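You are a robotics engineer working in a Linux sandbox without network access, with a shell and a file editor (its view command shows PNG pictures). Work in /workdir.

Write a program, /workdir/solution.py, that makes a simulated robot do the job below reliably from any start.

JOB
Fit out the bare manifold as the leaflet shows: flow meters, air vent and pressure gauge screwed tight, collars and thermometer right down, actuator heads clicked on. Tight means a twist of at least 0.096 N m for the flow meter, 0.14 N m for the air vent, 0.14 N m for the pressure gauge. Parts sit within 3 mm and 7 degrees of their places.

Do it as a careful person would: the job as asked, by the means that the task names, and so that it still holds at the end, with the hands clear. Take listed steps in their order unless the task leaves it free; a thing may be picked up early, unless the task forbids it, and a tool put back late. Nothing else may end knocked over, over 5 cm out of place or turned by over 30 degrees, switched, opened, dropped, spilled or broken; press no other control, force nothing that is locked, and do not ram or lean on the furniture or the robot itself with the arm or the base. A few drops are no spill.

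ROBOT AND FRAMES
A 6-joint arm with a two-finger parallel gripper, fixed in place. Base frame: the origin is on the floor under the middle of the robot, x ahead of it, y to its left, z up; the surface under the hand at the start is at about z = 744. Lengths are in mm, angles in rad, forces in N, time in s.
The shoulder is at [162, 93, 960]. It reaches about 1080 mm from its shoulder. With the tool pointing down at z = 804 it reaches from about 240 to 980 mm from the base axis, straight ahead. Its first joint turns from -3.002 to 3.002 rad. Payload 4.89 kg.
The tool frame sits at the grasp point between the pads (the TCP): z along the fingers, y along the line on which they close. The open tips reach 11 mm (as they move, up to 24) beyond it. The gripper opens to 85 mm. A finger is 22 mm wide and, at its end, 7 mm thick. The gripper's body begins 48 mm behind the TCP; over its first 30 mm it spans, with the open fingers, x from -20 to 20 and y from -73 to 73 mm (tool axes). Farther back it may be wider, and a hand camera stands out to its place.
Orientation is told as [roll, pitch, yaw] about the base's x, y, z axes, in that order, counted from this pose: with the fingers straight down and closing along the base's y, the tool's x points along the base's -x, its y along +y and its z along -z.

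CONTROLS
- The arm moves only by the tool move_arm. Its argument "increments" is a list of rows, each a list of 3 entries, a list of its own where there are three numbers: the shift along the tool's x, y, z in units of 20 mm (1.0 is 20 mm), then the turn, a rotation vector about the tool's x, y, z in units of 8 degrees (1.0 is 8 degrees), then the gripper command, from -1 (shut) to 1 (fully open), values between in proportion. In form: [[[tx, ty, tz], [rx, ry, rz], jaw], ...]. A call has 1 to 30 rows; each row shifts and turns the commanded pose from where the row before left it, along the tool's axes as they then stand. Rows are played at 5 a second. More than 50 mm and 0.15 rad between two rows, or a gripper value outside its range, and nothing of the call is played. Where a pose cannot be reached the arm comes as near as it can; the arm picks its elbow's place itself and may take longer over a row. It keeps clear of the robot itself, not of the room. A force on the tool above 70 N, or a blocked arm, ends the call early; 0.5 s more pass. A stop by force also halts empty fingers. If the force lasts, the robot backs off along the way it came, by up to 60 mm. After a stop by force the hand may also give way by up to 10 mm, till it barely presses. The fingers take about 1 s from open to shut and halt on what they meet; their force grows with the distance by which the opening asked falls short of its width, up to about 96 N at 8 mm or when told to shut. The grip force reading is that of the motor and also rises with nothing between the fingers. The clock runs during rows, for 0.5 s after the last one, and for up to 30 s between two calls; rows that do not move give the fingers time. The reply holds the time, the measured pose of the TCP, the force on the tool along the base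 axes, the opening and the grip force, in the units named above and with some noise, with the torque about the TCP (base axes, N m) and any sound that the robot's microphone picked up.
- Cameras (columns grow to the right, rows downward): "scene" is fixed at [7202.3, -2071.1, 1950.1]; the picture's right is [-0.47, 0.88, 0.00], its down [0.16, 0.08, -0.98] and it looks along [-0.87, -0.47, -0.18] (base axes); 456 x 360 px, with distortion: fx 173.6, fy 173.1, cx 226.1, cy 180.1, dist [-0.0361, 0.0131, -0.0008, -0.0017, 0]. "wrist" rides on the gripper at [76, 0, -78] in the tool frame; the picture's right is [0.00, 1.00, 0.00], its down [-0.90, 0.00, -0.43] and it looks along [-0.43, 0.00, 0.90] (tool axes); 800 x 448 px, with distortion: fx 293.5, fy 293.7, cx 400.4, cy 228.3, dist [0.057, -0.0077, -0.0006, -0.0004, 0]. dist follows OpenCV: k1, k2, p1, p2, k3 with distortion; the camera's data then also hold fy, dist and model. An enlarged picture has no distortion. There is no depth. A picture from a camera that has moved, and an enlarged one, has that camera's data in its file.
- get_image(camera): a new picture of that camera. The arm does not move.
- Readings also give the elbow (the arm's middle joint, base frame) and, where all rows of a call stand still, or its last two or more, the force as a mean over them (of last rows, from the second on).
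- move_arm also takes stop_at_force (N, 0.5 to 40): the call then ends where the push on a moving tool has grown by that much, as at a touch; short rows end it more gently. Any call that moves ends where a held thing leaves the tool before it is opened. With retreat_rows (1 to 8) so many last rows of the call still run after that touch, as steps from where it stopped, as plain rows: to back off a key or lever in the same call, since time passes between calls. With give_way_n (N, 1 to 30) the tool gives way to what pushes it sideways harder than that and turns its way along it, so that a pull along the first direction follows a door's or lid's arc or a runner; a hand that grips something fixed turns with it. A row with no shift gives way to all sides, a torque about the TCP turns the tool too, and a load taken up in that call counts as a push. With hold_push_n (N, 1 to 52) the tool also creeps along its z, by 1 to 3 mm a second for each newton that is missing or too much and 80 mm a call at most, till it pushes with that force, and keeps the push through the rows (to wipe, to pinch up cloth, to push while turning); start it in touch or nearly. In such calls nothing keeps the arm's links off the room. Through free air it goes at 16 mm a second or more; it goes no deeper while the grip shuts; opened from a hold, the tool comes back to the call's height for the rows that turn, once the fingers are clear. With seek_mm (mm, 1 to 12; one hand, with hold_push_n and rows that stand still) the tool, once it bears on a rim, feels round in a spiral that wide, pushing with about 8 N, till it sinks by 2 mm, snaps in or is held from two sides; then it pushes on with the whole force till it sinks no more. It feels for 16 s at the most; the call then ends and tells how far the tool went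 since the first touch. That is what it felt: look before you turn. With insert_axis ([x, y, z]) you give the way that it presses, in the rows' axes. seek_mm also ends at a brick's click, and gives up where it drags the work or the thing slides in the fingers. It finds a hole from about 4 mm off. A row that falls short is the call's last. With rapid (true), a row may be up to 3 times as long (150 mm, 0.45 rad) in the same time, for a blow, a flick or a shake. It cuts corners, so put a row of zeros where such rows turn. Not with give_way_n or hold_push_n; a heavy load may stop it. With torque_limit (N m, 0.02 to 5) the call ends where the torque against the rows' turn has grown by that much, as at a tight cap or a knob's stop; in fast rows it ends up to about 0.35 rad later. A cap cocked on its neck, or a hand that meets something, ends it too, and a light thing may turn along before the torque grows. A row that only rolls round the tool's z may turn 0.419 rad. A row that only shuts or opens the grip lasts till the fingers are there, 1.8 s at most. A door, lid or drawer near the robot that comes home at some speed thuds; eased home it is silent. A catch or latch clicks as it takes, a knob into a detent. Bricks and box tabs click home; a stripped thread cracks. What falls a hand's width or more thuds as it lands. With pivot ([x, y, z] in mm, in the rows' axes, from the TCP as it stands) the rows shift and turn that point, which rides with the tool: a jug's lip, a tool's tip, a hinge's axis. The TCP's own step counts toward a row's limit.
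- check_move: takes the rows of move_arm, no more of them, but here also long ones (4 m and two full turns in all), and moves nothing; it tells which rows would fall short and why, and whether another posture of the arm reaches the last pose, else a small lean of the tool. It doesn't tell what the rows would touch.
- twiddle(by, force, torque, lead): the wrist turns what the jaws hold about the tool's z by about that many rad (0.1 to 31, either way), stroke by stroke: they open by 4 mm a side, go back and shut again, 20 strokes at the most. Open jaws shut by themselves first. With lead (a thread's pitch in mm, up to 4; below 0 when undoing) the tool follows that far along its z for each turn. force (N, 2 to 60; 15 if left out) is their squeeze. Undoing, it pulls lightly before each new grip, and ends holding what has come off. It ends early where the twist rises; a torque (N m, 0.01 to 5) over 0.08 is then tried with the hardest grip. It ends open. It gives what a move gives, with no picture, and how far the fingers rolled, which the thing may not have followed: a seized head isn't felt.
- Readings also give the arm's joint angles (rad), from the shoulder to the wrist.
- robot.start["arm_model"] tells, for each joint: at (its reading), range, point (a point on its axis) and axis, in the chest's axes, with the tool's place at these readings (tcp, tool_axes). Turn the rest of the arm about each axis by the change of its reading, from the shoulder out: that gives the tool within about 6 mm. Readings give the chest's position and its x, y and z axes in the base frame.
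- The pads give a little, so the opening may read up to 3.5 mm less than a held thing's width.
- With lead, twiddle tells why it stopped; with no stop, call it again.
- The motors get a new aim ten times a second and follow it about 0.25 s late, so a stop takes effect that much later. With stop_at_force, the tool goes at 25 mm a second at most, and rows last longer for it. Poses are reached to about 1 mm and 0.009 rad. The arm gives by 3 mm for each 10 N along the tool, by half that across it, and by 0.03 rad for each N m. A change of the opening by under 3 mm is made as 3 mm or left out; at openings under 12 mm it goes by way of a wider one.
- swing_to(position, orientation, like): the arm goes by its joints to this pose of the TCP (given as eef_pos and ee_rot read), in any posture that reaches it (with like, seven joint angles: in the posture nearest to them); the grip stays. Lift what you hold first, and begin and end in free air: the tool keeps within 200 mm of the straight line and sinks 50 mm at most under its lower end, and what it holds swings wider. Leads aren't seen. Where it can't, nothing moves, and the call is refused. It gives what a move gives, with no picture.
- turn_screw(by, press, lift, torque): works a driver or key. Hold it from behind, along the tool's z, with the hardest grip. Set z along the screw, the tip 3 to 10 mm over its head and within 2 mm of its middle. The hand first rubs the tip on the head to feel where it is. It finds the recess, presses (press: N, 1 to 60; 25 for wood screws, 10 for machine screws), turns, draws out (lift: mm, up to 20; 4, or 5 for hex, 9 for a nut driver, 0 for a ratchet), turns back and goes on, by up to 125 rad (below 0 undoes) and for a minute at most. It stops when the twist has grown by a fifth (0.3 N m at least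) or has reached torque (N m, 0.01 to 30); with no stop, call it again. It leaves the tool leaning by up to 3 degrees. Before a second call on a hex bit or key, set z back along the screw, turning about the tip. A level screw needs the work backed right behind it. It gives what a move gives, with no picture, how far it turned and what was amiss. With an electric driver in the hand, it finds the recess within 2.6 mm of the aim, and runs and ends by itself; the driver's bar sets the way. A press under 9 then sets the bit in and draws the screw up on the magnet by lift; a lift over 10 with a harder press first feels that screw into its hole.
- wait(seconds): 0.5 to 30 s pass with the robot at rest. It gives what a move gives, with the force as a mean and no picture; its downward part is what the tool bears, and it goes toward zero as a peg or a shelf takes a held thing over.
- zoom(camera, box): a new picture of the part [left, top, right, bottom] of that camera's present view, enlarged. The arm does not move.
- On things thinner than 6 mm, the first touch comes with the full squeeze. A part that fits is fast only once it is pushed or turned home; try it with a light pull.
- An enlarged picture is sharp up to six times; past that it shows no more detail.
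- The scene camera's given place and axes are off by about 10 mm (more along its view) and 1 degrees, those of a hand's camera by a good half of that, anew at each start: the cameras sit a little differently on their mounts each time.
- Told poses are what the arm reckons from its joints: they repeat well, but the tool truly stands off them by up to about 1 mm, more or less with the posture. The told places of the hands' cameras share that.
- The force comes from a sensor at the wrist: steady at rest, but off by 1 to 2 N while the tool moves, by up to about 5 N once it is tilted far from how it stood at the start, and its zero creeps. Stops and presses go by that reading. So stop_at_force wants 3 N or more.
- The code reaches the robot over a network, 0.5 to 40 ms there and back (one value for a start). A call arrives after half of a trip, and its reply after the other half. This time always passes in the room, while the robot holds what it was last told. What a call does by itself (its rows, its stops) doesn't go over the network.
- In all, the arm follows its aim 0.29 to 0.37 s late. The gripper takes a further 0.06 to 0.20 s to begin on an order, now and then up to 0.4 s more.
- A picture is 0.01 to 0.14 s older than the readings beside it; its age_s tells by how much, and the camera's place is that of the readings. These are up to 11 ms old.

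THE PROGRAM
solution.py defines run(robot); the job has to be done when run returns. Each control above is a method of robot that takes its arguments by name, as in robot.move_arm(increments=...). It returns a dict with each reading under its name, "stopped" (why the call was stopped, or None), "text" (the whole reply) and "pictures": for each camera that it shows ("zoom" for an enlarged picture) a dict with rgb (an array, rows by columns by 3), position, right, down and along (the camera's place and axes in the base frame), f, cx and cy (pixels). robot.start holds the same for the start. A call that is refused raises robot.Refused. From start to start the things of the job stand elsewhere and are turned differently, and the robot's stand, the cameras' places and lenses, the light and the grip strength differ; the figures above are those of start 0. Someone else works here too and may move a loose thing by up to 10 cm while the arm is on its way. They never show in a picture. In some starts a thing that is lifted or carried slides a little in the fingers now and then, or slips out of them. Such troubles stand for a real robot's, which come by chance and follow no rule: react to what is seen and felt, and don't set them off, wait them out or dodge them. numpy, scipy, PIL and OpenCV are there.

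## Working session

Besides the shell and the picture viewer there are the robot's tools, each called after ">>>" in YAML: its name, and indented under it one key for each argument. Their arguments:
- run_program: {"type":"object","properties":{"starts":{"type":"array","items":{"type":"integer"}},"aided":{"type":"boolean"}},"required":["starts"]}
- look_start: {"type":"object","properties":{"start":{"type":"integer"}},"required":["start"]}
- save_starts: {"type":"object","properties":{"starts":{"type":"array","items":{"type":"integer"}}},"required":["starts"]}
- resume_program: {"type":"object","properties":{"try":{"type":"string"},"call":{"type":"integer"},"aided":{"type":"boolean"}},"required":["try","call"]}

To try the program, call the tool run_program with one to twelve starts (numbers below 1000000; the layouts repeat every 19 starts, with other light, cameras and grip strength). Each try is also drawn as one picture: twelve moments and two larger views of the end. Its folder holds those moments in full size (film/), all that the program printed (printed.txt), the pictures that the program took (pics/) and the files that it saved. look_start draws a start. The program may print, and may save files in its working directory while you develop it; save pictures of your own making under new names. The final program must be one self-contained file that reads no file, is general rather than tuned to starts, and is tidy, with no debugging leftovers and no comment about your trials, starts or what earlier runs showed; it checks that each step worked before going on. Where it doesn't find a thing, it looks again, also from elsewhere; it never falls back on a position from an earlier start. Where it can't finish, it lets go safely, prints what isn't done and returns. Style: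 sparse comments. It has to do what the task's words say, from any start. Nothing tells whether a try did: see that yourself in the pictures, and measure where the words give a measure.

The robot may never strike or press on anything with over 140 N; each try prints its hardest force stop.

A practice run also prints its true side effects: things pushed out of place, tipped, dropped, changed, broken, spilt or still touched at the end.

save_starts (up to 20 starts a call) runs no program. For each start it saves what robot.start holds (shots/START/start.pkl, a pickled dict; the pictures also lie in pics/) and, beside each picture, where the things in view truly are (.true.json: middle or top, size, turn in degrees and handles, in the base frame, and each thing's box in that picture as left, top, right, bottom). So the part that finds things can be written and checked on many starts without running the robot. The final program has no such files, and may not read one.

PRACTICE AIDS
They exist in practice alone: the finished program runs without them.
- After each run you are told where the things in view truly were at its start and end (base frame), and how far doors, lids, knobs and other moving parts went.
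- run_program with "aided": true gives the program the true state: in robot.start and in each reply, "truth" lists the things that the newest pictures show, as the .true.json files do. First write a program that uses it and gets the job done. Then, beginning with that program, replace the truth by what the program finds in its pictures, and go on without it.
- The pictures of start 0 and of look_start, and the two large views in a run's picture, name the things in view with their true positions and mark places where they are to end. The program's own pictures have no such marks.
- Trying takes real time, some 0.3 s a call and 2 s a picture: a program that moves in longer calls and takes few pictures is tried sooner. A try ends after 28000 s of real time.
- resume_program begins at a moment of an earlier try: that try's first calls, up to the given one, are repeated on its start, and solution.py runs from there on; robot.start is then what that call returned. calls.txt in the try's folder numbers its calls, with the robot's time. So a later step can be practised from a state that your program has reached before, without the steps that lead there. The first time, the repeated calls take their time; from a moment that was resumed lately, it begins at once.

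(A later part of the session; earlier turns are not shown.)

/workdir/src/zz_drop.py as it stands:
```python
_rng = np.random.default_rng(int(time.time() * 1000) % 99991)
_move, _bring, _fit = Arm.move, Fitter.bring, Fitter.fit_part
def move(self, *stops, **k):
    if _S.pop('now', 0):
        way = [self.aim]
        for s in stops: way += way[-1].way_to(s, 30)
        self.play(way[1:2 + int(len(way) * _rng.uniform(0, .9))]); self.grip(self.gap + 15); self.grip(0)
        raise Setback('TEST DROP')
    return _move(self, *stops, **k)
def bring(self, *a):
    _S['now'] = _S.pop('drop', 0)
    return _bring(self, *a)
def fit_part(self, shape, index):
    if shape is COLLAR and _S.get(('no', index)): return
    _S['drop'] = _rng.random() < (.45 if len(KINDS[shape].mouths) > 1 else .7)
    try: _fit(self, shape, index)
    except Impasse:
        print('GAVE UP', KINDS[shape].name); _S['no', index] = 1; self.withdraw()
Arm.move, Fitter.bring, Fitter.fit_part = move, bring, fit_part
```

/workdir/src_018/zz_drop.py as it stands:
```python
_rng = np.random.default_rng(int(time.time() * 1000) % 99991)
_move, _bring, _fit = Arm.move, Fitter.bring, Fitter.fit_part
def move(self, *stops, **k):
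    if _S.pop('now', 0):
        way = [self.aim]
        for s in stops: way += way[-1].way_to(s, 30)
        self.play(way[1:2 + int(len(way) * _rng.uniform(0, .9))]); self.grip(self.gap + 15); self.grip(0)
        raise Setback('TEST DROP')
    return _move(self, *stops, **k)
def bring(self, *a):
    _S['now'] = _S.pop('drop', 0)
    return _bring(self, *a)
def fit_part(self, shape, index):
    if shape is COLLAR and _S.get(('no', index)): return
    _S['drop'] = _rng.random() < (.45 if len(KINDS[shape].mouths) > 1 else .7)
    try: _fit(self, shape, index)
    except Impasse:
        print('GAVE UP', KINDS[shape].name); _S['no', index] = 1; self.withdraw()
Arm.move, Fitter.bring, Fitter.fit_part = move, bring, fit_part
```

>>> run_program:
  starts: [56,38,40,42,47,54,43,44]
  aided: true

```text
start 56: the program ran to its end; ended at 1862 s after 1218 calls; force stops 0; side effects: mf head1 on the floor; mf head1 was dropped, not set down; mf head0 was dropped, not set down; mf meter0 was dropped, not set down; picture: runs/019_start56/film.png
truly, at the start (base frame, mm): locking collar middle [696.0, -130.0, 753.0], turned -119.0 degrees; locking collar middle [786.0, -200.0, 753.0], turned -110.0 degrees; locking collar middle [779.0, -292.0, 753.0], turned -133.0 degrees; dial thermometer middle [266.0, -552.0, 770.0], turned -128.0 degrees; flow meter middle [627.0, -147.0, 800.0], turned -149.0 degrees; actuator head middle [161.0, -530.0, 766.0], turned 86.0 degrees; flow meter middle [660.0, -202.0, 800.0], turned -149.0 degrees; actuator head middle [274.0, -739.0, 766.0], turned -116.0 degrees; flow meter middle [693.0, -257.0, 800.0], turned -149.0 degrees; actuator head middle [525.0, -709.0, 766.0], turned 93.0 degrees; air vent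 middle [376.0, -638.0, 799.0], turned -128.0 degrees; pressure gauge middle [321.0, -595.0, 784.0], turned -128.0 degrees; flow meter block middle [660.0, -202.0, 760.0], turned -59.0 degrees
truly, at the end (base frame, mm): locking collar middle [696.0, -130.0, 753.0], turned -119.0 degrees; locking collar middle [587.0, -425.0, 872.0], turned -132.0 degrees; locking collar middle [779.0, -292.0, 753.0], turned -133.0 degrees; dial thermometer middle [628.0, -388.0, 862.0], turned -141.0 degrees; flow meter middle [586.0, -426.0, 879.0], turned 35.0 degrees; actuator head middle [447.0, -426.0, 846.0], turned 49.0 degrees; flow meter middle [660.0, -202.0, 800.0], turned -149.0 degrees; flow meter middle [528.0, -425.0, 774.0], turned 49.0 degrees; actuator head middle [485.0, -392.0, 846.0], turned 134.0 degrees; air vent middle [465.0, -537.0, 878.0], turned 134.0 degrees; pressure gauge middle [398.0, -471.0, 835.0], turned 91.0 degrees; flow meter block middle [660.0, -202.0, 760.0], turned -59.0 degrees; leaflet middle [856.0, -525.0, 872.0], turned -162.0 degrees
77 bring TEST DROP
198 bring TEST DROP
237 pick the part cannot be reached
255 pick the part cannot be reached
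273 pick the part cannot be reached
291 pick the part cannot be reached
309 pick the part cannot be reached
327 pick the part cannot be reached
345 pick the part cannot be reached
363 pick the part cannot be reached
381 pick the part cannot be reached
399 pick the part cannot be reached
417 pick the part cannot be reached
417 fit_part the part cannot be reached
GAVE UP flow meter
427 pick the part cannot be reached
437 pick the part cannot be reached
447 pick the part cannot be reached
457 pick the part cannot be reached
467 pick the part cannot be reached
477 pick the part cannot be reached
487 pick the part cannot be reached
497 pick the part cannot be reached
507 pick the part cannot be reached
517 pick the part cannot be reached
527 pick the part cannot be reached
537 pick the part cannot be reached
537 fit_part the part cannot be reached
GAVE UP flow meter
590 bring TEST DROP
735 bring TEST DROP
832 bring TEST DROP
834 recover the arm fell short of its pose
836 recover the arm fell short of its pose
942 bring TEST DROP
982 lay_down stopped in row 28: the held thing left the tool; t
983 bring the part has left the fingers
1023 bring stopped in row 16: the held thing left the tool; t
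1214 fit_part the part is nowhere to be seen
GAVE UP actuator head
The manifold is fitted out.
fitted 7 cpu 366 MB 281

start 38: the program ran to its end; ended at 1513 s after 1069 calls; force stops 0; side effects: none; picture: runs/019_start38/film.png
truly, at the start (base frame, mm): locking collar middle [759.0, -70.0, 751.0], turned -146.0 degrees; locking collar middle [648.0, -105.0, 751.0], turned -118.0 degrees; locking collar middle [778.0, -188.0, 751.0], turned -122.0 degrees; dial thermometer middle [233.0, -456.0, 762.0], turned -59.0 degrees; flow meter middle [569.0, -132.0, 798.0], turned -126.0 degrees; flow meter middle [622.0, -170.0, 798.0], turned -126.0 degrees; actuator head middle [270.0, -631.0, 764.0], turned 125.0 degrees; flow meter middle [675.0, -209.0, 798.0], turned -126.0 degrees; actuator head middle [349.0, -690.0, 764.0], turned 132.0 degrees; air vent middle [429.0, -580.0, 798.0], turned -121.0 degrees; pressure gauge middle [368.0, -543.0, 783.0], turned -121.0 degrees; flow meter block middle [622.0, -170.0, 758.0], turned -36.0 degrees; gauge block middle [368.0, -543.0, 758.0], turned -31.0 degrees
truly, at the end (base frame, mm): locking collar middle [572.0, -363.0, 872.0], turned 171.0 degrees; locking collar middle [661.0, -92.0, 751.0], turned -154.0 degrees; locking collar middle [538.0, -404.0, 872.0], turned -175.0 degrees; dial thermometer middle [610.0, -320.0, 863.0], turned 92.0 degrees; flow meter middle [538.0, -404.0, 880.0], turned 162.0 degrees; actuator head middle [500.0, -300.0, 846.0], turned -160.0 degrees; flow meter middle [573.0, -364.0, 880.0], turned 17.0 degrees; actuator head middle [431.0, -380.0, 846.0], turned 127.0 degrees; flow meter middle [705.0, -201.0, 776.0], turned 61.0 degrees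; actuator head middle [465.0, -340.0, 846.0], turned 129.0 degrees; air vent middle [462.0, -491.0, 879.0], turned 156.0 degrees; pressure gauge middle [387.0, -430.0, 835.0], turned -122.0 degrees; flow meter block middle [621.0, -171.0, 758.0], turned -38.0 degrees; leaflet middle [842.0, -442.0, 881.0], turned -154.0 degrees; gauge block middle [365.0, -547.0, 758.0], turned -26.0 degrees
78 bring TEST DROP
418 fit_part the part is nowhere to be seen
GAVE UP flow meter
439 bring TEST DROP
474 pick the part is no longer where it was
556 bring TEST DROP
678 bring TEST DROP
765 lay_down TEST DROP
872 bring TEST DROP
947 look_at_held the part is not seen between the fingers
952 look_at_held the part is not seen between the fingers
1011 bring TEST DROP
The manifold is fitted out.
fitted 10 cpu 162 MB 286

start 40: the program ran to its end; ended at 1534 s after 1004 calls; force stops 0; side effects: none; picture: runs/019_start40/film.png
truly, at the start (base frame, mm): locking collar middle [759.0, -128.0, 741.0], turned -36.0 degrees; locking collar middle [715.0, -100.0, 741.0], turned -102.0 degrees; locking collar middle [896.0, -206.0, 741.0], turned 156.0 degrees; dial thermometer middle [265.0, -579.0, 753.0], turned -30.0 degrees; flow meter middle [658.0, -156.0, 789.0], turned -150.0 degrees; actuator head middle [271.0, -664.0, 761.0], turned -141.0 degrees; flow meter middle [691.0, -213.0, 789.0], turned -150.0 degrees; actuator head middle [369.0, -685.0, 754.0], turned -73.0 degrees; flow meter middle [724.0, -271.0, 789.0], turned -150.0 degrees; actuator head middle [513.0, -848.0, 754.0], turned 20.0 degrees; air vent middle [413.0, -613.0, 788.0], turned -152.0 degrees; pressure gauge middle [379.0, -549.0, 774.0], turned -152.0 degrees; flow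 meter block middle [691.0, -213.0, 749.0], turned -60.0 degrees
truly, at the end (base frame, mm): locking collar middle [759.0, -128.0, 741.0], turned -36.0 degrees; locking collar middle [625.0, -470.0, 864.0], turned -161.0 degrees; locking collar middle [661.0, -430.0, 864.0], turned 103.0 degrees; dial thermometer middle [264.0, -579.0, 726.0], turned -45.0 degrees; flow meter middle [660.0, -430.0, 871.0], turned -143.0 degrees; actuator head middle [587.0, -365.0, 837.0], turned -150.0 degrees; flow meter middle [660.0, -284.0, 762.0], turned 147.0 degrees; actuator head middle [516.0, -446.0, 837.0], turned -5.0 degrees; flow meter middle [625.0, -470.0, 871.0], turned 138.0 degrees; actuator head middle [551.0, -406.0, 837.0], turned -111.0 degrees; air vent middle [548.0, -558.0, 870.0], turned -83.0 degrees; pressure gauge middle [472.0, -497.0, 826.0], turned -172.0 degrees; flow meter block middle [692.0, -212.0, 749.0], turned -58.0 degrees; gauge block middle [379.0, -549.0, 749.0], turned -62.0 degrees; leaflet middle [912.0, -502.0, 870.0], turned -152.0 degrees
82 bring TEST DROP
204 bring TEST DROP
364 pick the part cannot be reached
367 recover the arm fell short of its pose
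375 pick the part cannot be reached
378 recover the arm fell short of its pose
386 pick the part cannot be reached
389 recover the arm fell short of its pose
397 pick the part cannot be reached
408 pick the part cannot be reached
418 pick the part cannot be reached
421 recover the arm fell short of its pose
429 pick the part cannot be reached
432 recover the arm fell short of its pose
432 fit_part the arm fell short of its pose
GAVE UP flow meter
513 bring TEST DROP
605 bring TEST DROP
704 bring TEST DROP
735 pick the part cannot be reached
745 pick the part cannot be reached
755 pick the part cannot be reached
765 pick the part cannot be reached
775 pick the part cannot be reached
785 pick the part cannot be reached
795 pick the part cannot be reached
805 pick the part cannot be reached
815 pick the part cannot be reached
825 pick the part cannot be reached
835 pick the part cannot be reached
835 fit_part the part cannot be reached
GAVE UP thermometer
856 bring TEST DROP
913 pick the part is no longer where it was
The manifold is fitted out.
fitted 9 cpu 241 MB 289

start 42: the program ran to its end; ended at 1371 s after 916 calls; force stops 0; side effects: mf head2 was dropped, not set down; mf vent was dropped, not set down; mf gauge was dropped, not set down; picture: runs/019_start42/film.png
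truly, at the start (base frame, mm): locking collar middle [759.0, 50.0, 749.0], turned -117.0 degrees; locking collar middle [780.0, -38.0, 749.0], turned -150.0 degrees; locking collar middle [841.0, -59.0, 749.0], turned -114.0 degrees; dial thermometer middle [375.0, -403.0, 760.0], turned 141.0 degrees; flow meter middle [668.0, -50.0, 801.0], turned -124.0 degrees; actuator head middle [211.0, -467.0, 763.0], turned -10.0 degrees; flow meter middle [726.0, -90.0, 801.0], turned -124.0 degrees; actuator head middle [321.0, -575.0, 763.0], turned 16.0 degrees; flow meter middle [785.0, -130.0, 801.0], turned -124.0 degrees; actuator head middle [397.0, -636.0, 763.0], turned 30.0 degrees; air vent middle [490.0, -554.0, 800.0], turned -126.0 degrees; pressure gauge middle [428.0, -509.0, 784.0], turned -126.0 degrees; flow meter block middle [726.0, -90.0, 758.0], turned -34.0 degrees
truly, at the end (base frame, mm): locking collar middle [643.0, -264.0, 881.0], turned -111.0 degrees; locking collar middle [606.0, -307.0, 881.0], turned 126.0 degrees; locking collar middle [568.0, -351.0, 881.0], turned -170.0 degrees; dial thermometer middle [684.0, -218.0, 870.0], turned 36.0 degrees; flow meter middle [568.0, -351.0, 889.0], turned 104.0 degrees; actuator head middle [527.0, -240.0, 853.0], turned 51.0 degrees; flow meter middle [606.0, -308.0, 889.0], turned 159.0 degrees; actuator head middle [489.0, -283.0, 852.0], turned -105.0 degrees; flow meter middle [643.0, -265.0, 889.0], turned 130.0 degrees; actuator head middle [565.0, -196.0, 852.0], turned 137.0 degrees; air vent middle [523.0, -402.0, 888.0], turned -18.0 degrees; pressure gauge middle [442.0, -337.0, 841.0], turned 155.0 degrees; flow meter block middle [726.0, -90.0, 758.0], turned -34.0 degrees
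126 bring TEST DROP
347 bring TEST DROP
487 bring TEST DROP
603 bring TEST DROP
702 lay_down TEST DROP
828 bring TEST DROP
The manifold is fitted out.
fitted 12 cpu 114 MB 283

start 47: the program ran to its end; ended at 1644 s after 1103 calls; force stops 0; side effects: none; picture: runs/019_start47/film.png
truly, at the start (base frame, mm): locking collar middle [833.0, -91.0, 756.0], turned -138.0 degrees; locking collar middle [872.0, -287.0, 756.0], turned -124.0 degrees; locking collar middle [953.0, -234.0, 756.0], turned -129.0 degrees; dial thermometer middle [390.0, -386.0, 767.0], turned 144.0 degrees; flow meter middle [748.0, -141.0, 802.0], turned -157.0 degrees; actuator head middle [263.0, -589.0, 769.0], turned -140.0 degrees; flow meter middle [773.0, -200.0, 802.0], turned -157.0 degrees; actuator head middle [358.0, -649.0, 769.0], turned 43.0 degrees; flow meter middle [798.0, -258.0, 802.0], turned -157.0 degrees; actuator head middle [482.0, -800.0, 769.0], turned -161.0 degrees; air vent middle [545.0, -664.0, 801.0], turned -143.0 degrees; pressure gauge middle [503.0, -609.0, 787.0], turned -143.0 degrees; gauge block middle [503.0, -609.0, 763.0], turned -53.0 degrees
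truly, at the end (base frame, mm): locking collar middle [833.0, -91.0, 756.0], turned -138.0 degrees; locking collar middle [872.0, -287.0, 756.0], turned -124.0 degrees; locking collar middle [953.0, -234.0, 756.0], turned -129.0 degrees; dial thermometer middle [736.0, -368.0, 865.0], turned 91.0 degrees; flow meter middle [748.0, -141.0, 802.0], turned -156.0 degrees; actuator head middle [594.0, -373.0, 849.0], turned 133.0 degrees; flow meter middle [774.0, -199.0, 802.0], turned -155.0 degrees; actuator head middle [506.0, -571.0, 768.0], turned -135.0 degrees; flow meter middle [788.0, -303.0, 760.0], turned 56.0 degrees; actuator head middle [555.0, -408.0, 850.0], turned -147.0 degrees; air vent middle [666.0, -535.0, 765.0], turned -47.0 degrees; pressure gauge middle [509.0, -452.0, 838.0], turned -62.0 degrees; gauge block middle [494.0, -615.0, 763.0], turned -46.0 degrees; leaflet middle [901.0, -547.0, 873.0], turned -165.0 degrees
 pick the part cannot be reached
154 pick the part cannot be reached
164 pick the part cannot be reached
174 pick the part cannot be reached
184 pick the part cannot be reached
194 pick the part cannot be reached
204 pick the part cannot be reached
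214 pick the part cannot be reached
214 fit_part the part cannot be reached
GAVE UP flow meter
224 pick the part cannot be reached
234 pick the part cannot be reached
244 pick the part cannot be reached
254 pick the part cannot be reached
264 pick the part cannot be reached
274 pick the part cannot be reached
284 pick the part cannot be reached
294 pick the part cannot be reached
304 pick the part cannot be reached
314 pick the part cannot be reached
324 pick the part cannot be reached
334 pick the part cannot be reached
334 fit_part the part cannot be reached
GAVE UP flow meter
344 pick the part cannot be reached
354 pick the part cannot be reached
364 pick the part cannot be reached
374 pick the part cannot be reached
384 pick the part cannot be reached
394 pick the part cannot be reached
404 pick the part cannot be reached
414 pick the part cannot be reached
424 pick the part cannot be reached
434 pick the part cannot be reached
444 pick the part cannot be reached
454 pick the part cannot be reached
454 fit_part the part cannot be reached
GAVE UP flow meter
475 bring TEST DROP
506 pick the part cannot be reached
514 pick the part cannot be reached
522 pick the part cannot be reached
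530 pick the part cannot be reached
538 pick the part cannot be reached
546 pick the part cannot be reached
554 pick the part cannot be reached
562 pick the part cannot be reached
570 pick the part cannot be reached
578 pick the part cannot be reached
586 pick the part cannot be reached
586 fit_part the part cannot be reached
GAVE UP air vent
607 bring TEST DROP
644 pick the arm fell short of its pose
692 pick the part is no longer where it was
801 bring TEST DROP
926 bring TEST DROP
989 pick the part cannot be reached
999 pick the part cannot be reached
1009 pick the part cannot be reached
1019 pick the part cannot be reached
1029 pick the part cannot be reached
1039 pick the part cannot be reached
1049 pick the part cannot be reached
1059 pick the part cannot be reached
1069 pick the part cannot be reached
1079 pick the part cannot be reached
1089 pick the part cannot be reached
1099 pick the part cannot be reached
1099 fit_part the part cannot be reached
GAVE UP actuator head
The manifold is fitted out.
fitted 4 cpu 441 MB 280

start 54: the program ran to its end; ended at 2131 s after 1592 calls; force stops 0; side effects: mf head0 on the floor; picture: runs/019_start54/film.png
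truly, at the start (base frame, mm): locking collar middle [628.0, -17.0, 750.0], turned -107.0 degrees; locking collar middle [712.0, -136.0, 750.0], turned -167.0 degrees; locking collar middle [737.0, -196.0, 750.0], turned -139.0 degrees; dial thermometer middle [321.0, -312.0, 761.0], turned -158.0 degrees; flow meter middle [554.0, -156.0, 796.0], turned -126.0 degrees; actuator head middle [106.0, -441.0, 762.0], turned -58.0 degrees; flow meter middle [606.0, -193.0, 796.0], turned -126.0 degrees; actuator head middle [236.0, -576.0, 762.0], turned 44.0 degrees; flow meter middle [657.0, -230.0, 796.0], turned -126.0 degrees; actuator head middle [360.0, -652.0, 769.0], turned -119.0 degrees; air vent middle [321.0, -555.0, 795.0], turned -132.0 degrees; pressure gauge middle [270.0, -508.0, 781.0], turned -132.0 degrees; flow meter block middle [606.0, -193.0, 757.0], turned -36.0 degrees; leaflet middle [737.0, -465.0, 872.0], turned -156.0 degrees
truly, at the end (base frame, mm): locking collar middle [527.0, -366.0, 868.0], turned -170.0 degrees; locking collar middle [451.0, -436.0, 868.0], turned 87.0 degrees; locking collar middle [489.0, -401.0, 868.0], turned 166.0 degrees; dial thermometer middle [569.0, -329.0, 858.0], turned -164.0 degrees; flow meter middle [489.0, -401.0, 875.0], turned 24.0 degrees; flow meter middle [451.0, -436.0, 875.0], turned 22.0 degrees; actuator head middle [388.0, -367.0, 842.0], turned -124.0 degrees; flow meter middle [527.0, -367.0, 875.0], turned 32.0 degrees; actuator head middle [426.0, -332.0, 842.0], turned -96.0 degrees; air vent middle [406.0, -477.0, 874.0], turned 33.0 degrees; pressure gauge middle [334.0, -512.0, 758.0], turned -175.0 degrees; flow meter block middle [606.0, -193.0, 757.0], turned -36.0 degrees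; leaflet middle [737.0, -465.0, 872.0], turned -156.0 degrees
77 bring TEST DROP
243 bring TEST DROP
421 bring TEST DROP
493 bring TEST DROP
569 bring TEST DROP
669 bring TEST DROP
759 search the arm fell short of its pose
818 search the arm fell short of its pose
877 search the arm fell short of its pose
1129 pick the part is no longer where it was
1139 pick the part cannot be reached
1147 pick the part cannot be reached
1157 pick the part cannot be reached
1167 pick the part cannot be reached
1177 pick the part cannot be reached
1187 pick the part cannot be reached
1197 pick the part cannot be reached
1197 fit_part the part cannot be reached
GAVE UP pressure gauge
1218 bring TEST DROP
1365 bring TEST DROP
1588 fit_part the part is nowhere to be seen
GAVE UP actuator head
The manifold is fitted out.
fitted 10 cpu 271 MB 299

start 43: the program ran to its end; ended at 1365 s after 1009 calls; force stops 0; side effects: mf head0 on the floor; picture: runs/019_start43/film.png
truly, at the start (base frame, mm): locking collar middle [797.0, -70.0, 748.0], turned -119.0 degrees; locking collar middle [847.0, -271.0, 748.0], turned -151.0 degrees; locking collar middle [882.0, -184.0, 748.0], turned -180.0 degrees; dial thermometer middle [455.0, -373.0, 760.0], turned 10.0 degrees; flow meter middle [645.0, -160.0, 797.0], turned -108.0 degrees; actuator head middle [280.0, -539.0, 762.0], turned -75.0 degrees; flow meter middle [709.0, -181.0, 797.0], turned -108.0 degrees; actuator head middle [381.0, -708.0, 762.0], turned 129.0 degrees; flow meter middle [773.0, -202.0, 797.0], turned -108.0 degrees; actuator head middle [488.0, -701.0, 762.0], turned -157.0 degrees; air vent middle [566.0, -675.0, 796.0], turned -137.0 degrees; pressure gauge middle [516.0,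 -622.0, 781.0], turned -137.0 degrees; flow meter block middle [709.0, -181.0, 756.0], turned -18.0 degrees
truly, at the end (base frame, mm): locking collar middle [695.0, -409.0, 873.0], turned -98.0 degrees; locking collar middle [847.0, -271.0, 748.0], turned -151.0 degrees; locking collar middle [657.0, -448.0, 873.0], turned 131.0 degrees; dial thermometer middle [736.0, -366.0, 863.0], turned 52.0 degrees; flow meter middle [226.0, 4.0, 56.0], turned -93.0 degrees; flow meter middle [657.0, -448.0, 880.0], turned -20.0 degrees; actuator head middle [586.0, -379.0, 846.0], turned 131.0 degrees; flow meter middle [695.0, -409.0, 880.0], turned -145.0 degrees; actuator head middle [548.0, -417.0, 846.0], turned -175.0 degrees; air vent middle [574.0, -532.0, 879.0], turned -18.0 degrees; pressure gauge middle [501.0, -466.0, 835.0], turned -1.0 degrees; flow meter block middle [709.0, -180.0, 756.0], turned -18.0 degrees; gauge block middle [516.0, -622.0, 756.0], turned -47.0 degrees
124 bring TEST DROP
247 bring TEST DROP
426 fit_part the part is nowhere to be seen
GAVE UP flow meter
509 bring TEST DROP
609 bring TEST DROP
731 bring TEST DROP
1005 fit_part the part is nowhere to be seen
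GAVE UP actuator head
The manifold is fitted out.
fitted 9 cpu 159 MB 278

start 44: the program ran to its end; ended at 3210 s after 1750 calls; force stops 0; side effects: mf meter0 on the floor; picture: runs/019_start44/film.png
truly, at the start (base frame, mm): locking collar middle [695.0, 99.0, 755.0], turned -92.0 degrees; locking collar middle [770.0, 8.0, 755.0], turned -98.0 degrees; locking collar middle [830.0, -10.0, 755.0], turned 121.0 degrees; dial thermometer middle [203.0, -389.0, 768.0], turned -110.0 degrees; flow meter middle [627.0, -6.0, 807.0], turned -132.0 degrees; actuator head middle [228.0, -478.0, 769.0], turned -173.0 degrees; flow meter middle [680.0, -53.0, 807.0], turned -132.0 degrees; actuator head middle [301.0, -523.0, 777.0], turned -138.0 degrees; flow meter middle [733.0, -100.0, 807.0], turned -132.0 degrees; actuator head middle [383.0, -551.0, 769.0], turned -38.0 degrees; air vent middle [430.0, -475.0, 806.0], turned -129.0 degrees; pressure gauge middle [370.0, -426.0, 790.0], turned -129.0 degrees; gauge block middle [370.0, -426.0, 764.0], turned -39.0 degrees
truly, at the end (base frame, mm): locking collar middle [612.0, -227.0, 887.0], turned 33.0 degrees; locking collar middle [770.0, 8.0, 755.0], turned -98.0 degrees; locking collar middle [575.0, -272.0, 887.0], turned 67.0 degrees; dial thermometer middle [652.0, -179.0, 876.0], turned -141.0 degrees; actuator head middle [531.0, -161.0, 858.0], turned -134.0 degrees; flow meter middle [576.0, -272.0, 894.0], turned -47.0 degrees; actuator head middle [459.0, -250.0, 858.0], turned -152.0 degrees; flow meter middle [612.0, -227.0, 894.0], turned 56.0 degrees; actuator head middle [495.0, -206.0, 859.0], turned -113.0 degrees; air vent middle [497.0, -368.0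, 893.0], turned -46.0 degrees; pressure gauge middle [309.0, -189.0, 770.0], turned -58.0 degrees; flow meter block middle [680.0, -53.0, 764.0], turned -42.0 degrees; leaflet middle [881.0, -285.0, 882.0], turned -154.0 degrees
130 bring TEST DROP
273 bring TEST DROP
505 fit_part the part is nowhere to be seen
GAVE UP flow meter
526 bring TEST DROP
634 bring TEST DROP
751 bring TEST DROP
1520 fit_part the part does not sit right
GAVE UP pressure gauge
1541 bring TEST DROP
1663 bring TEST DROP
The manifold is fitted out.
fitted 9 cpu 166 MB 282
```

```bash
cd /workdir && ls && cat build.sh && wc -l src/*.py && ls tries 2>/dev/null | tail -20
```

```text
build.sh
dev
lg
pics
runs
shots
solution.py
src
src_014
src_018
start0
#!/bin/bash
cd /workdir; cat src/[a-y]_*.py > solution.py; [ "$1" = final ] || cat src/z_debug.py >> solution.py; [ "$1" = drop ] && cat src/zz_drop.py >> solution.py; python -m py_compile solution.py && rm -rf __pycache__ && wc -l solution.py
   96 src/a_head.py
  138 src/b_camera.py
  205 src/c_shapes.py
  183 src/d_fit.py
  245 src/e_hand.py
   99 src/f_scene.py
  165 src/g_plan.py
  470 src/h_job.py
   79 src/z_debug.py
   19 src/zz_drop.py
 1699 total
```

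```bash
cd /workdir && cat src/h_job.py
```

```text
# ---------------------------------------------------------------- the job

class Fitter:
    def __init__(self, robot):
        self.robot, self.arm, self.camera = robot, Arm(robot), Camera()
        self.scene = self.planner = self.held = self.lost_at = None
        self.first_picture, self.first_pose = robot.start['pictures']['wrist'], self.arm.pose
        self.eye = (self.first_picture['position'] - self.first_pose.place) @ self.first_pose.axes
        self.overviews, self.bare_spots = [], []

    # ------------------------------------------------------------ looking

    def view(self, picture, screens):
        pose = self.arm.pose
        fingers = np.array([list(product(*box.T)) for box in finger_boxes(self.arm.gap)])
        return View(picture, self.camera, np.array([*pose.place + fingers @ pose.axes.T, *screens]))

    def look(self, screens=()):
        self.arm.rest()
        return self.view(self.robot.get_image(camera='wrist')['pictures']['wrist'], screens)

    def zoom(self, point, radius, screens=()):
        self.arm.rest()
        pose, first = self.arm.pose, View(self.first_picture, self.camera, None)
        point = self.first_pose.place + self.first_pose.axes @ ((point - pose.place) @ pose.axes)
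        size = np.array(first.rgb.shape[1::-1])
        half = size * min(radius * first.focal[0] / length(point - first.place) / size[1], .5)
        middle = np.clip(first.project(point), half, size - half)
        box = np.r_[middle - half, middle + half].round().astype(int).tolist()
        return self.view(self.robot.zoom(camera='wrist', box=box)['pictures']['zoom'], screens)

    def hidden(self, body, pose):
        return self.scene.hidden(body, pose.place + pose.axes @ self.eye)

    def vantage(self, point, away, yaw, tilt):
        """A pose that shows the point clear of the fingers; yaw counts from facing away from the base."""
        axes = pointing(bearing(point - SHOULDER) + yaw * DEG, tilt * DEG)
        return Pose(point - axes @ (away * heading(np.pi, 11 * DEG) + self.eye), axes)

    def go(self, *choices):
        """Goes to the first of these poses that there is a clear way to; tells whether there was one."""
        for goal in choices:
            if self.planner:
                clear = self.planner.room([goal], self.arm.gap, self.held) > 10
                stops = clear and self.planner.route(goal, self.held)
            else:
                stops = goal.in_reach and self.arm.can_follow(goal) and [goal]
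            if stops:
                self.arm.move(*stops)
                return True
        return False

    def look_round(self, point, away, angles=((-55, 10), (0, -18), (55, 10)), screens=()):
        return [self.look(screens) for yaw, tilt in angles
                if self.go(*(self.vantage(point, away + more, yaw, tilt + lean)
                             for more, lean in ((0, 0), (60, 0), (30, 12), (30, -12), (60, 25))))]

    def sightings(self):
        """Yields rough finds of the manifold, going on to wherever the most brass and wood shows."""
        grid = lattice([300, 0, ROUGH_TABLE_HEIGHT + 40], 700, 20)
        untried = (abs(length(grid[..., :2]) - 570) < 130) & (grid[..., 0] > 150)
        yellow, spot = np.zeros(untried.shape, np.float32), self.arm.pose.place
        while untried.any():
            if self.go(Pose(np.r_[spot[:2], ROUGH_TABLE_HEIGHT + 390], pointing(bearing(spot)))):
                view = self.look()
                mouths, score = find_manifold([view], spot, 500, [ROUGH_TABLE_HEIGHT])
                if score > .25:
                    yield mouths
                pixels = view.project(grid)
                red, green, blue = cv2.split(np.exp(view.tones(pixels)))
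                yellow = np.maximum(yellow, (np.minimum(red, green) - blue) * view.shows(pixels))
            untried &= length((grid - spot)[..., :2]) > 170
            promise = np.where(untried, blur(yellow, 3) - length(grid - spot) / 300, -np.inf)
            spot = grid.reshape(-1, 3)[promise.argmax()].astype(float)

    def survey(self):
        """Finds the manifold, calibrates the camera on the way, and lists the loose parts."""
        for mouths in self.sightings():
            rough = Scene(mouths)
            middle = rough.at(0, -45, 100)
            ends = sorted((rough.at(x, -45, 0) for x in (-310, 330)), key=lambda p: length(p - self.arm.pose.place))
            views, close = self.look_round(ends[0], 440), []
            views += self.look_round(rough.at(0, -45, 0), 460, ((35, 0), (0, 20), (-35, 0)))
            for yaw, tilt in ((-60, 20), (0, -20), (60, 20)):
                if self.go(self.vantage(middle, 310, yaw, tilt), self.vantage(middle, 310, yaw, tilt / 2)):
                    views.append(self.look())
                    close.append(self.zoom(middle, 115))
            views += self.look_round(ends[1], 440, ((55, 10), (0, -18), (-55, 10)))
            self.camera.balance(views)
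            points = self.camera.calibrate(views)
            mouths, score = find_manifold(best_views(views, middle, 5), middle, 220,
                                          ROUGH_TABLE_HEIGHT + np.arange(-36, 37, 4))
            if score > .3:
                self.scene = Scene(fit(mouths, close, (2, 1.5, 1), (5, 5, 5, 0, 0, .05, .03)))
                self.scene.find_stand(points)
                self.planner, self.overviews = Planner(self.arm, self.scene), views
                self.scene.admit([body for shape, end in product(KINDS, ends) for body in
                                  find_parts(shape, views, self.scene, end, 340, not KINDS[shape].twist)])
                self.bare_spots = [b.middle for b in self.scene.loose]
                return
        raise Impasse('the manifold is nowhere to be seen')

    def search(self, shape, point, reach=240):
        """Looks afresh at the surroundings of the point, for this part above all."""
        point = np.r_[point[:2], self.scene.table]
        self.arm.grip(OPEN)
        views = self.look_round(point, 370, ((-60, 12), (0, -20), (60, 12), (0, 12), (0, 42)), self.scene.screens())
        if len(views) < 2:
            return
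        self.overviews = views + [v for v in self.overviews if length((v.place - point)[:2]) > 250][:9]
        before = self.scene.loose
        self.scene.loose = [b for b in before if length(b.middle - point) > reach - 50]
        self.scene.admit([body for other in KINDS if self.scene.lacking(other) for body in
                          find_parts(other, views, self.scene, point, reach, other is shape or not KINDS[other].twist)])
        self.scene.admit([b for b in before if b.shape is not shape])

    def screens_for(self, body):
        return self.scene.screens() if body.middle[2] < self.scene.table + 60 and self.scene.over_board(body) else ()

    def close_looks(self, body):
        """Enlarged pictures from two sides, taken where the pipework hides the least."""
        close = []
        for side, tilt in ((-1, 12), (1, -2)):
            poses = [self.vantage(body.middle, away, side * yaw, tilt + lean)
                     for yaw, lean, away in product((35, 10, 65), (0, 12, -15, 28, -28, 42), (240, 310))]
            if self.go(*sorted(poses, key=lambda pose: round(4 * self.hidden(body, pose)))):
                close.append(self.zoom(body.middle, 60, self.screens_for(body)))
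        if not close:
            raise Setback('no place to look at the part from')
        return close

    def inspect(self, body):
        """The body as two close looks show it, with those looks; None if it is not there."""
        close = self.close_looks(body)
        guesses = [body] + rest_guesses(body, close, self.scene)
        views = close + best_views(self.overviews, body.middle, 3)
        best = max((settle(g, views, (4, 3, 2, 1.5, 1), close) for g in guesses), key=lambda b: b.score)
        return (best if best.score > .25 else None), close

    def locate(self, shape):
        """A loose part of this shape, seen from close by."""
        places = [self.scene.at(x, y, 0) for x, y in
                  ((330, -60), (-330, -40), (0, -110), (380, 170), (520, -60), (0, 60), (-380, 170))]
        if shape in (METER, COLLAR):
            places.insert(0, places.pop(1))
        if self.lost_at is not None:
            self.search(shape, self.lost_at)
            self.lost_at = None
        for _ in range(len(places) + 4):
            known = [b for b in self.scene.loose if b.shape is shape]
            if known:
                old = max(known, key=lambda b: distance(b.skin, self.scene.solids(b)).min())
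                body, close = self.inspect(old)
                self.scene.loose.remove(old)
                if body:
                    self.scene.loose.append(body)
                    return body, close
                self.search(shape, old.middle)
                self.scene.loose = [b for b in self.scene.loose
                                    if b.shape is not shape or length(b.middle - old.middle) > 4]
            elif places:
                self.search(shape, places.pop(0))
        raise Impasse('the part is nowhere to be seen')

    # ------------------------------------------------------------ handling

    @property
    def holding(self):
        return bool(self.held) and self.arm.gap > self.arm.opening + 5

    def check_hold(self):
        if not self.holding:
            raise Setback('the part has left the fingers')

    def take(self, held):
        self.arm.grip(0)
        self.held = held
        self.check_hold()

    def pick(self, body, close, target):
        """Takes the part up, after a last look from just before it; tells whether the hold is a proper one."""
        proper = self.planner.reach_for(body, self.planner.grasps(body, target))
        plan = proper or self.planner.reach_for(body, self.planner.snatches(body))
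        if not plan:
            self.planner.tried.clear()
            raise Setback('the part cannot be reached')
        (pose, held, self.arm.opening, way_out), stops = plan
        self.arm.move(*stops)
        if self.hidden(body, self.arm.pose) < .3:
            view = self.zoom(body.middle, 50, self.screens_for(body))
            fresh = settle(body, close + [view], (2, 1.5, 1), [view])
            if fresh.score < min(.2, body.score / 2) or length(fresh.middle - body.middle) > 3:
                raise Setback('the part is no longer where it was')
            pose = pose.bringing(held, fresh)
        if self.arm.feel(pose, 7) and length(self.arm.pose.place - pose.place) > 2.5:
            raise Setback('the fingers met something')
        self.take(held)
        self.scene.loose.remove(body)
        self.arm.move(*(pose.shifted(shift) for shift in way_out), stride=10)
        return bool(proper)

    def look_at_held(self):
        """Measures how the part now sits in the fingers; tells whether it has slid."""
        view = self.zoom(self.arm.pose.carries(self.held).middle, 55)
        self.check_hold()
        pose = self.arm.pose
        seen = find_in_hand(pose.carries(self.held), view, pose.axes)
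        if seen.score < .2:
            raise Setback('the part is not seen between the fingers')
        seen = pose.holds(seen)
        slid = length(seen.foot - self.held.foot) > 1.8 or angle(seen.axis, self.held.axis) > 3 * DEG
        if slid:
            self.held = seen
        return slid

    def ease(self):
        for _ in range(4):
            if length(self.arm.force) > 7:
                self.arm.bear_down(2)

    def let_go(self, spare):
        """Opens the fingers by this much and draws them back."""
        self.arm.grip(max(self.arm.gap + spare, self.arm.opening))
        self.held = None
        self.arm.anchor()
        self.arm.move(self.arm.aim.backed(65), stride=14)

    def lay_down(self):
        """Puts the held part on the freest spot among those where the table is known to be."""
        scene = self.scene
        known = np.array(self.bare_spots + [scene.at(x, y, 0) for x in (-172, 172) for y in (-148, 54)])
        grid = lattice(scene.origin + 15 * UP, 600, 10)
        free = np.minimum(distance(grid.reshape(-1, 3), scene.solids()).reshape(grid.shape[:2]), 75)
        inside = -(ConvexHull(known[:, :2]).equations @ np.dstack([grid[..., :2], 1 + 0 * free])[..., None]).max((2, 3))
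        merit = np.float32((free + np.minimum(inside, 30) / 2 - abs(length(grid[..., :2]) - 660) / 15 + 50)
                           * (inside > 0) * (free > 35))
        for pose in islice(self.planner.lay_downs(self.held, grid[peaks(merit, 3, 4)].astype(float)), 20):
            stops = self.planner.route(pose.shifted(25 * UP), self.held, [pose])
            if stops:
                self.arm.move(*stops, stride=30)
                self.arm.feel(pose.shifted(-2 * UP), 4, 2)
                scene.loose.append(pose.carries(self.held))
                self.let_go(12)
                return
        raise Setback('no free spot to put the part down')

    def bring(self, target, mouth):
        """Carries the held part to just above its place; tells whether it is held fit for that."""
        lift = mouth.foot[2] - target.foot[2] + 14 + (66 * target.scale if target.shape is COLLAR else 0)
        for _ in range(4):
            self.check_hold()
            for pose in islice(self.planner.placings(self.held, target, target.width + 6), 8):
                if KINDS[target.shape].twist and pose.tilt < 4 * DEG:
                    pose = self.planner.sweep(pose, target.width + 8)[0].bringing(self.held, target)
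                stops = self.planner.route(pose.shifted(lift * UP), self.held, [pose])
                if stops:
                    break
            else:
                return False
            self.arm.move(*stops, stride=30)
            if not self.look_at_held():
                break
        return True

    # ------------------------------------------------------------ fitting

    def height_over(self, target):
        return self.arm.pose.carries(self.held).foot[2] - target.foot[2]

    def enter(self, target, mouth):
        """Lowers the held part until it has found its way in."""
        arm = self.arm
        arm.tare()
        goal = arm.aim.bringing(self.held, target)
        entered = mouth.foot[2] - target.foot[2] - KINDS[target.shape].entry
        if self.height_over(target) > 45:
            arm.feel(goal.shifted(16 * UP), 5, 4)
        for spiral in (2, 4, 4):
            arm.feel(goal.shifted(-1.5 * UP), 5, 1.8)
            for _ in range(2):
                if self.height_over(target) > entered - 1:
                    arm.bear_down(10)
            self.check_hold()
            before, guided = arm.pose.place, False
            if self.height_over(target) > entered:
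                felt = arm.play([arm.aim] * 4, hold_push_n=9, seek_mm=spiral, insert_axis=(-arm.aim.axes[2]).tolist())
                guided = 'two sides' in str(felt) and length((arm.pose.place - before)[:2]) < 2.5
                self.check_hold()
            if self.height_over(target) < entered + guided:
                return
            goal = arm.aim.shifted(-UP * self.height_over(target))
        raise Setback('the part does not go in')

    def stroke(self, span, free, twist):
        """Turns by up to `span`, briskly for the first `free` of it; returns the twist at the end."""
        arm = self.arm
        idle, end = arm.twist, arm.aim.roll + span
        stopped = free > 0 and arm.roll(min(free, span), .4, LEAD, torque_limit=1.2 * twist)
        if not stopped and free < span:
            arm.roll(end - arm.aim.roll, .12, LEAD, torque_limit=1.2 * twist)
        for _ in range(10):
            if arm.twist - idle < 2 * twist and arm.aim.roll < end - .03:
                arm.roll(.05, .1)
        return arm.twist - idle

    def screw_in(self, target, height):
        """Turns the part stroke by stroke until it takes well over the twist that it needs."""
        arm, kind, opening = self.arm, KINDS[target.shape], target.width + 8
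        turned, free, took = 0., (height - .8) * 2 * np.pi / LEAD, [0.]
        while turned < 40:
            held = holds(target.shape, target.scale)[0 if turned < 22 else len(kind.tips) - 1][1]
            seated = Pose(target.foot, pointing(bearing(target.foot))).bringing(held, target)
            start, span = self.planner.sweep(seated, opening)
            start = start.shifted(max(height - LEAD * turned / (2 * np.pi), 0) * UP)
            if self.held:
                self.ease()
            arm.grip(opening)
            if self.held and arm.aim.tilt < 4 * DEG:
                arm.roll(start.roll - arm.aim.roll, .4)
            else:
                if self.held:
                    self.let_go(0)
                self.hover(start.shifted(70 * UP), target.moved(height * UP))
            arm.move(start, stride=10)
            self.take(held)
            arm.tare()
            took.append(self.stroke(span, min(free, 14.5) - turned, kind.twist))
            turned += max(arm.pose.roll - start.roll, .5)
            if took[-1] > 2 * kind.twist or min(took[-2:]) > 1.4 * kind.twist:
                return True
        return False

    def push_home(self, target):
        """Presses the held part down as hard as the grip bears, until it is home."""
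        self.arm.tare()
        for force in (12, 26, 34, 41, 47, 52):
            self.arm.bear_down(min(force, .8 * self.arm.reading['grasp_force']))
            self.check_hold()
            if force > 25 and (self.arm.clicked or self.height_over(target) < (-2.5 if target.shape is HEAD else 1.5)):
                return

    def hover(self, pose, beneath):
        """Goes to the pose, minding the part beneath it."""
        self.scene.fitted.append(beneath)
        stops = self.planner.route(pose)
        self.scene.fitted.remove(beneath)
        if not stops:
            raise Setback('no way to the part')
        self.arm.move(*stops)

    def come_over(self, held, body, gap):
        """Returns the pose for holding a part on the manifold that way, having gone above it."""
        self.arm.grip(gap)
        for pose in self.planner.placings(held, body, gap):
            self.hover(pose.shifted(70 * UP), body)
            return pose
        raise Setback('no room at the part')

    def press_head(self, target, height):
        """Presses a head that stands on its valve with the fingertips until it clicks."""
        radius, shoulder = target.scale * np.array(HEAD_SHOULDER)
        pressed = Body(HEAD, UP * (tip_reach(2 * radius) + shoulder), -UP, target.scale)
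        pose = self.come_over(pressed, target.moved(height * UP), 2 * radius)
        self.arm.tare()
        self.arm.move(pose.shifted(8 * UP), stride=12)
        self.arm.feel(pose.shifted(-(height + 3) * UP), 5, 1.8)
        for force in (12, 20, 28, 34, 40, 45, 50, 54, 58, 60):
            self.arm.bear_down(force)
            if (self.arm.clicked and force > 25) or self.arm.pose.place[2] < pose.place[2] - height - 4:
                return

    def seen_over(self, target, views):
        """How far above its seat the views show the part; None if it is not on its mouth."""
        shifts = np.arange(-3, 14, .5)[:, None] * UP
        body = target.moved(shifts[np.prod(agreement([target], views, shifts)[:2], 0).argmax()])
        body = fit([body], views, (1.5, 1), (.3, .3, 4, 0, 0, 0, 0))[0]
        return body.foot[2] - target.foot[2] if np.prod(agreement([body], views)[:2]) > .2 else None

    def finish(self, target, mouth, height):
        """Makes fast a part that has entered its mouth, and lets go; tells whether that worked."""
        fast = True
        if KINDS[target.shape].twist:
            fast = self.screw_in(target, height)
        elif target.shape is HEAD and not self.held:
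            self.press_head(target, height)
        else:
            if not self.held:
                held = holds(target.shape, target.scale)[0][1]
                self.arm.feel(self.come_over(held, target.moved(height * UP), target.width + 10), 7)
                self.take(held)
                self.enter(target, mouth)
            self.push_home(target)
            fast = self.arm.clicked or target.shape is not HEAD
        self.ease()
        self.let_go(7)
        return fast

    def recover(self, target, entered):
        """Gets the hand clear after a setback; returns the part's height if it is on its mouth."""
        self.arm.anchor()
        if self.holding and not entered:
            self.arm.move(self.arm.aim.shifted(25 * UP), stride=8)
            return None
        if self.held:
            self.lost_at = self.arm.pose.place
        near = length((self.arm.pose.place - target.foot)[:2]) < 60
        if self.held or self.arm.pose.place[2] < self.scene.table + 190:
            self.let_go(8 if self.held else 0)
        return self.seen_over(target, self.close_looks(target)) if near or entered else None

    def fit_part(self, shape, index):
        """Fits one part, starting afresh after each setback."""
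        target, mouth = self.scene.seat(shape, index), self.scene.mouths[index]
        height, trouble, chances = None, None, 0
        self.arm.clicked = False
        for _ in range(12):
            try:
                if trouble:
                    height, trouble = self.recover(target, height is not None), None
                if height is None:
                    if not self.held:
                        chances = 2 if self.pick(*self.locate(shape), target) else 0
                    chances -= 1
                    if chances < 0 or not self.bring(target, mouth):
                        self.lay_down()
                        continue
                    self.enter(target, mouth)
                    height = self.height_over(target)
                fast = self.finish(target, mouth, height)
                height = self.seen_over(target, [self.zoom(target.middle, 55)])
                if height is None or (fast and height > 2):
                    height = self.seen_over(target, self.close_looks(target))
                if height is None:
                    self.lost_at = target.foot
                elif fast and height < 2.2:
                    self.scene.fitted.append(target)
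                    return
            except (Setback, self.robot.Refused) as setback:
                trouble = setback
        raise Impasse(trouble or 'the part does not sit right')

    def withdraw(self):
        """Puts down whatever is still held and takes the hand up and away."""
        if self.holding:
            try:
                self.lay_down()
            except Setback:
                self.arm.anchor()
                self.arm.feel(Pose(np.r_[self.arm.aim.place[:2], self.scene.table], self.arm.aim.axes), 4)
                self.let_go(10)
        place = self.arm.aim.place
        self.go(*(Pose(np.r_[spot[:2], self.scene.table + 320], pointing(bearing(spot)))
                  for spot in (place, self.scene.at(0, -130, 0))))


def run(robot):
    fitter = Fitter(robot)
    steps = [(shape, index) for shape, kind in KINDS.items() for index in kind.mouths]
    try:
        try:
            fitter.survey()
            while steps:
                fitter.fit_part(*steps[0])
                steps.pop(0)
        finally:
            if fitter.planner:
                fitter.withdraw()
    except (Setback, Impasse, robot.Refused) as reason:
        print('Stopped:', reason)
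    print('Not done: ' + ', '.join(KINDS[shape].name for shape, _ in steps) if steps else 'The manifold is fitted out.')
```

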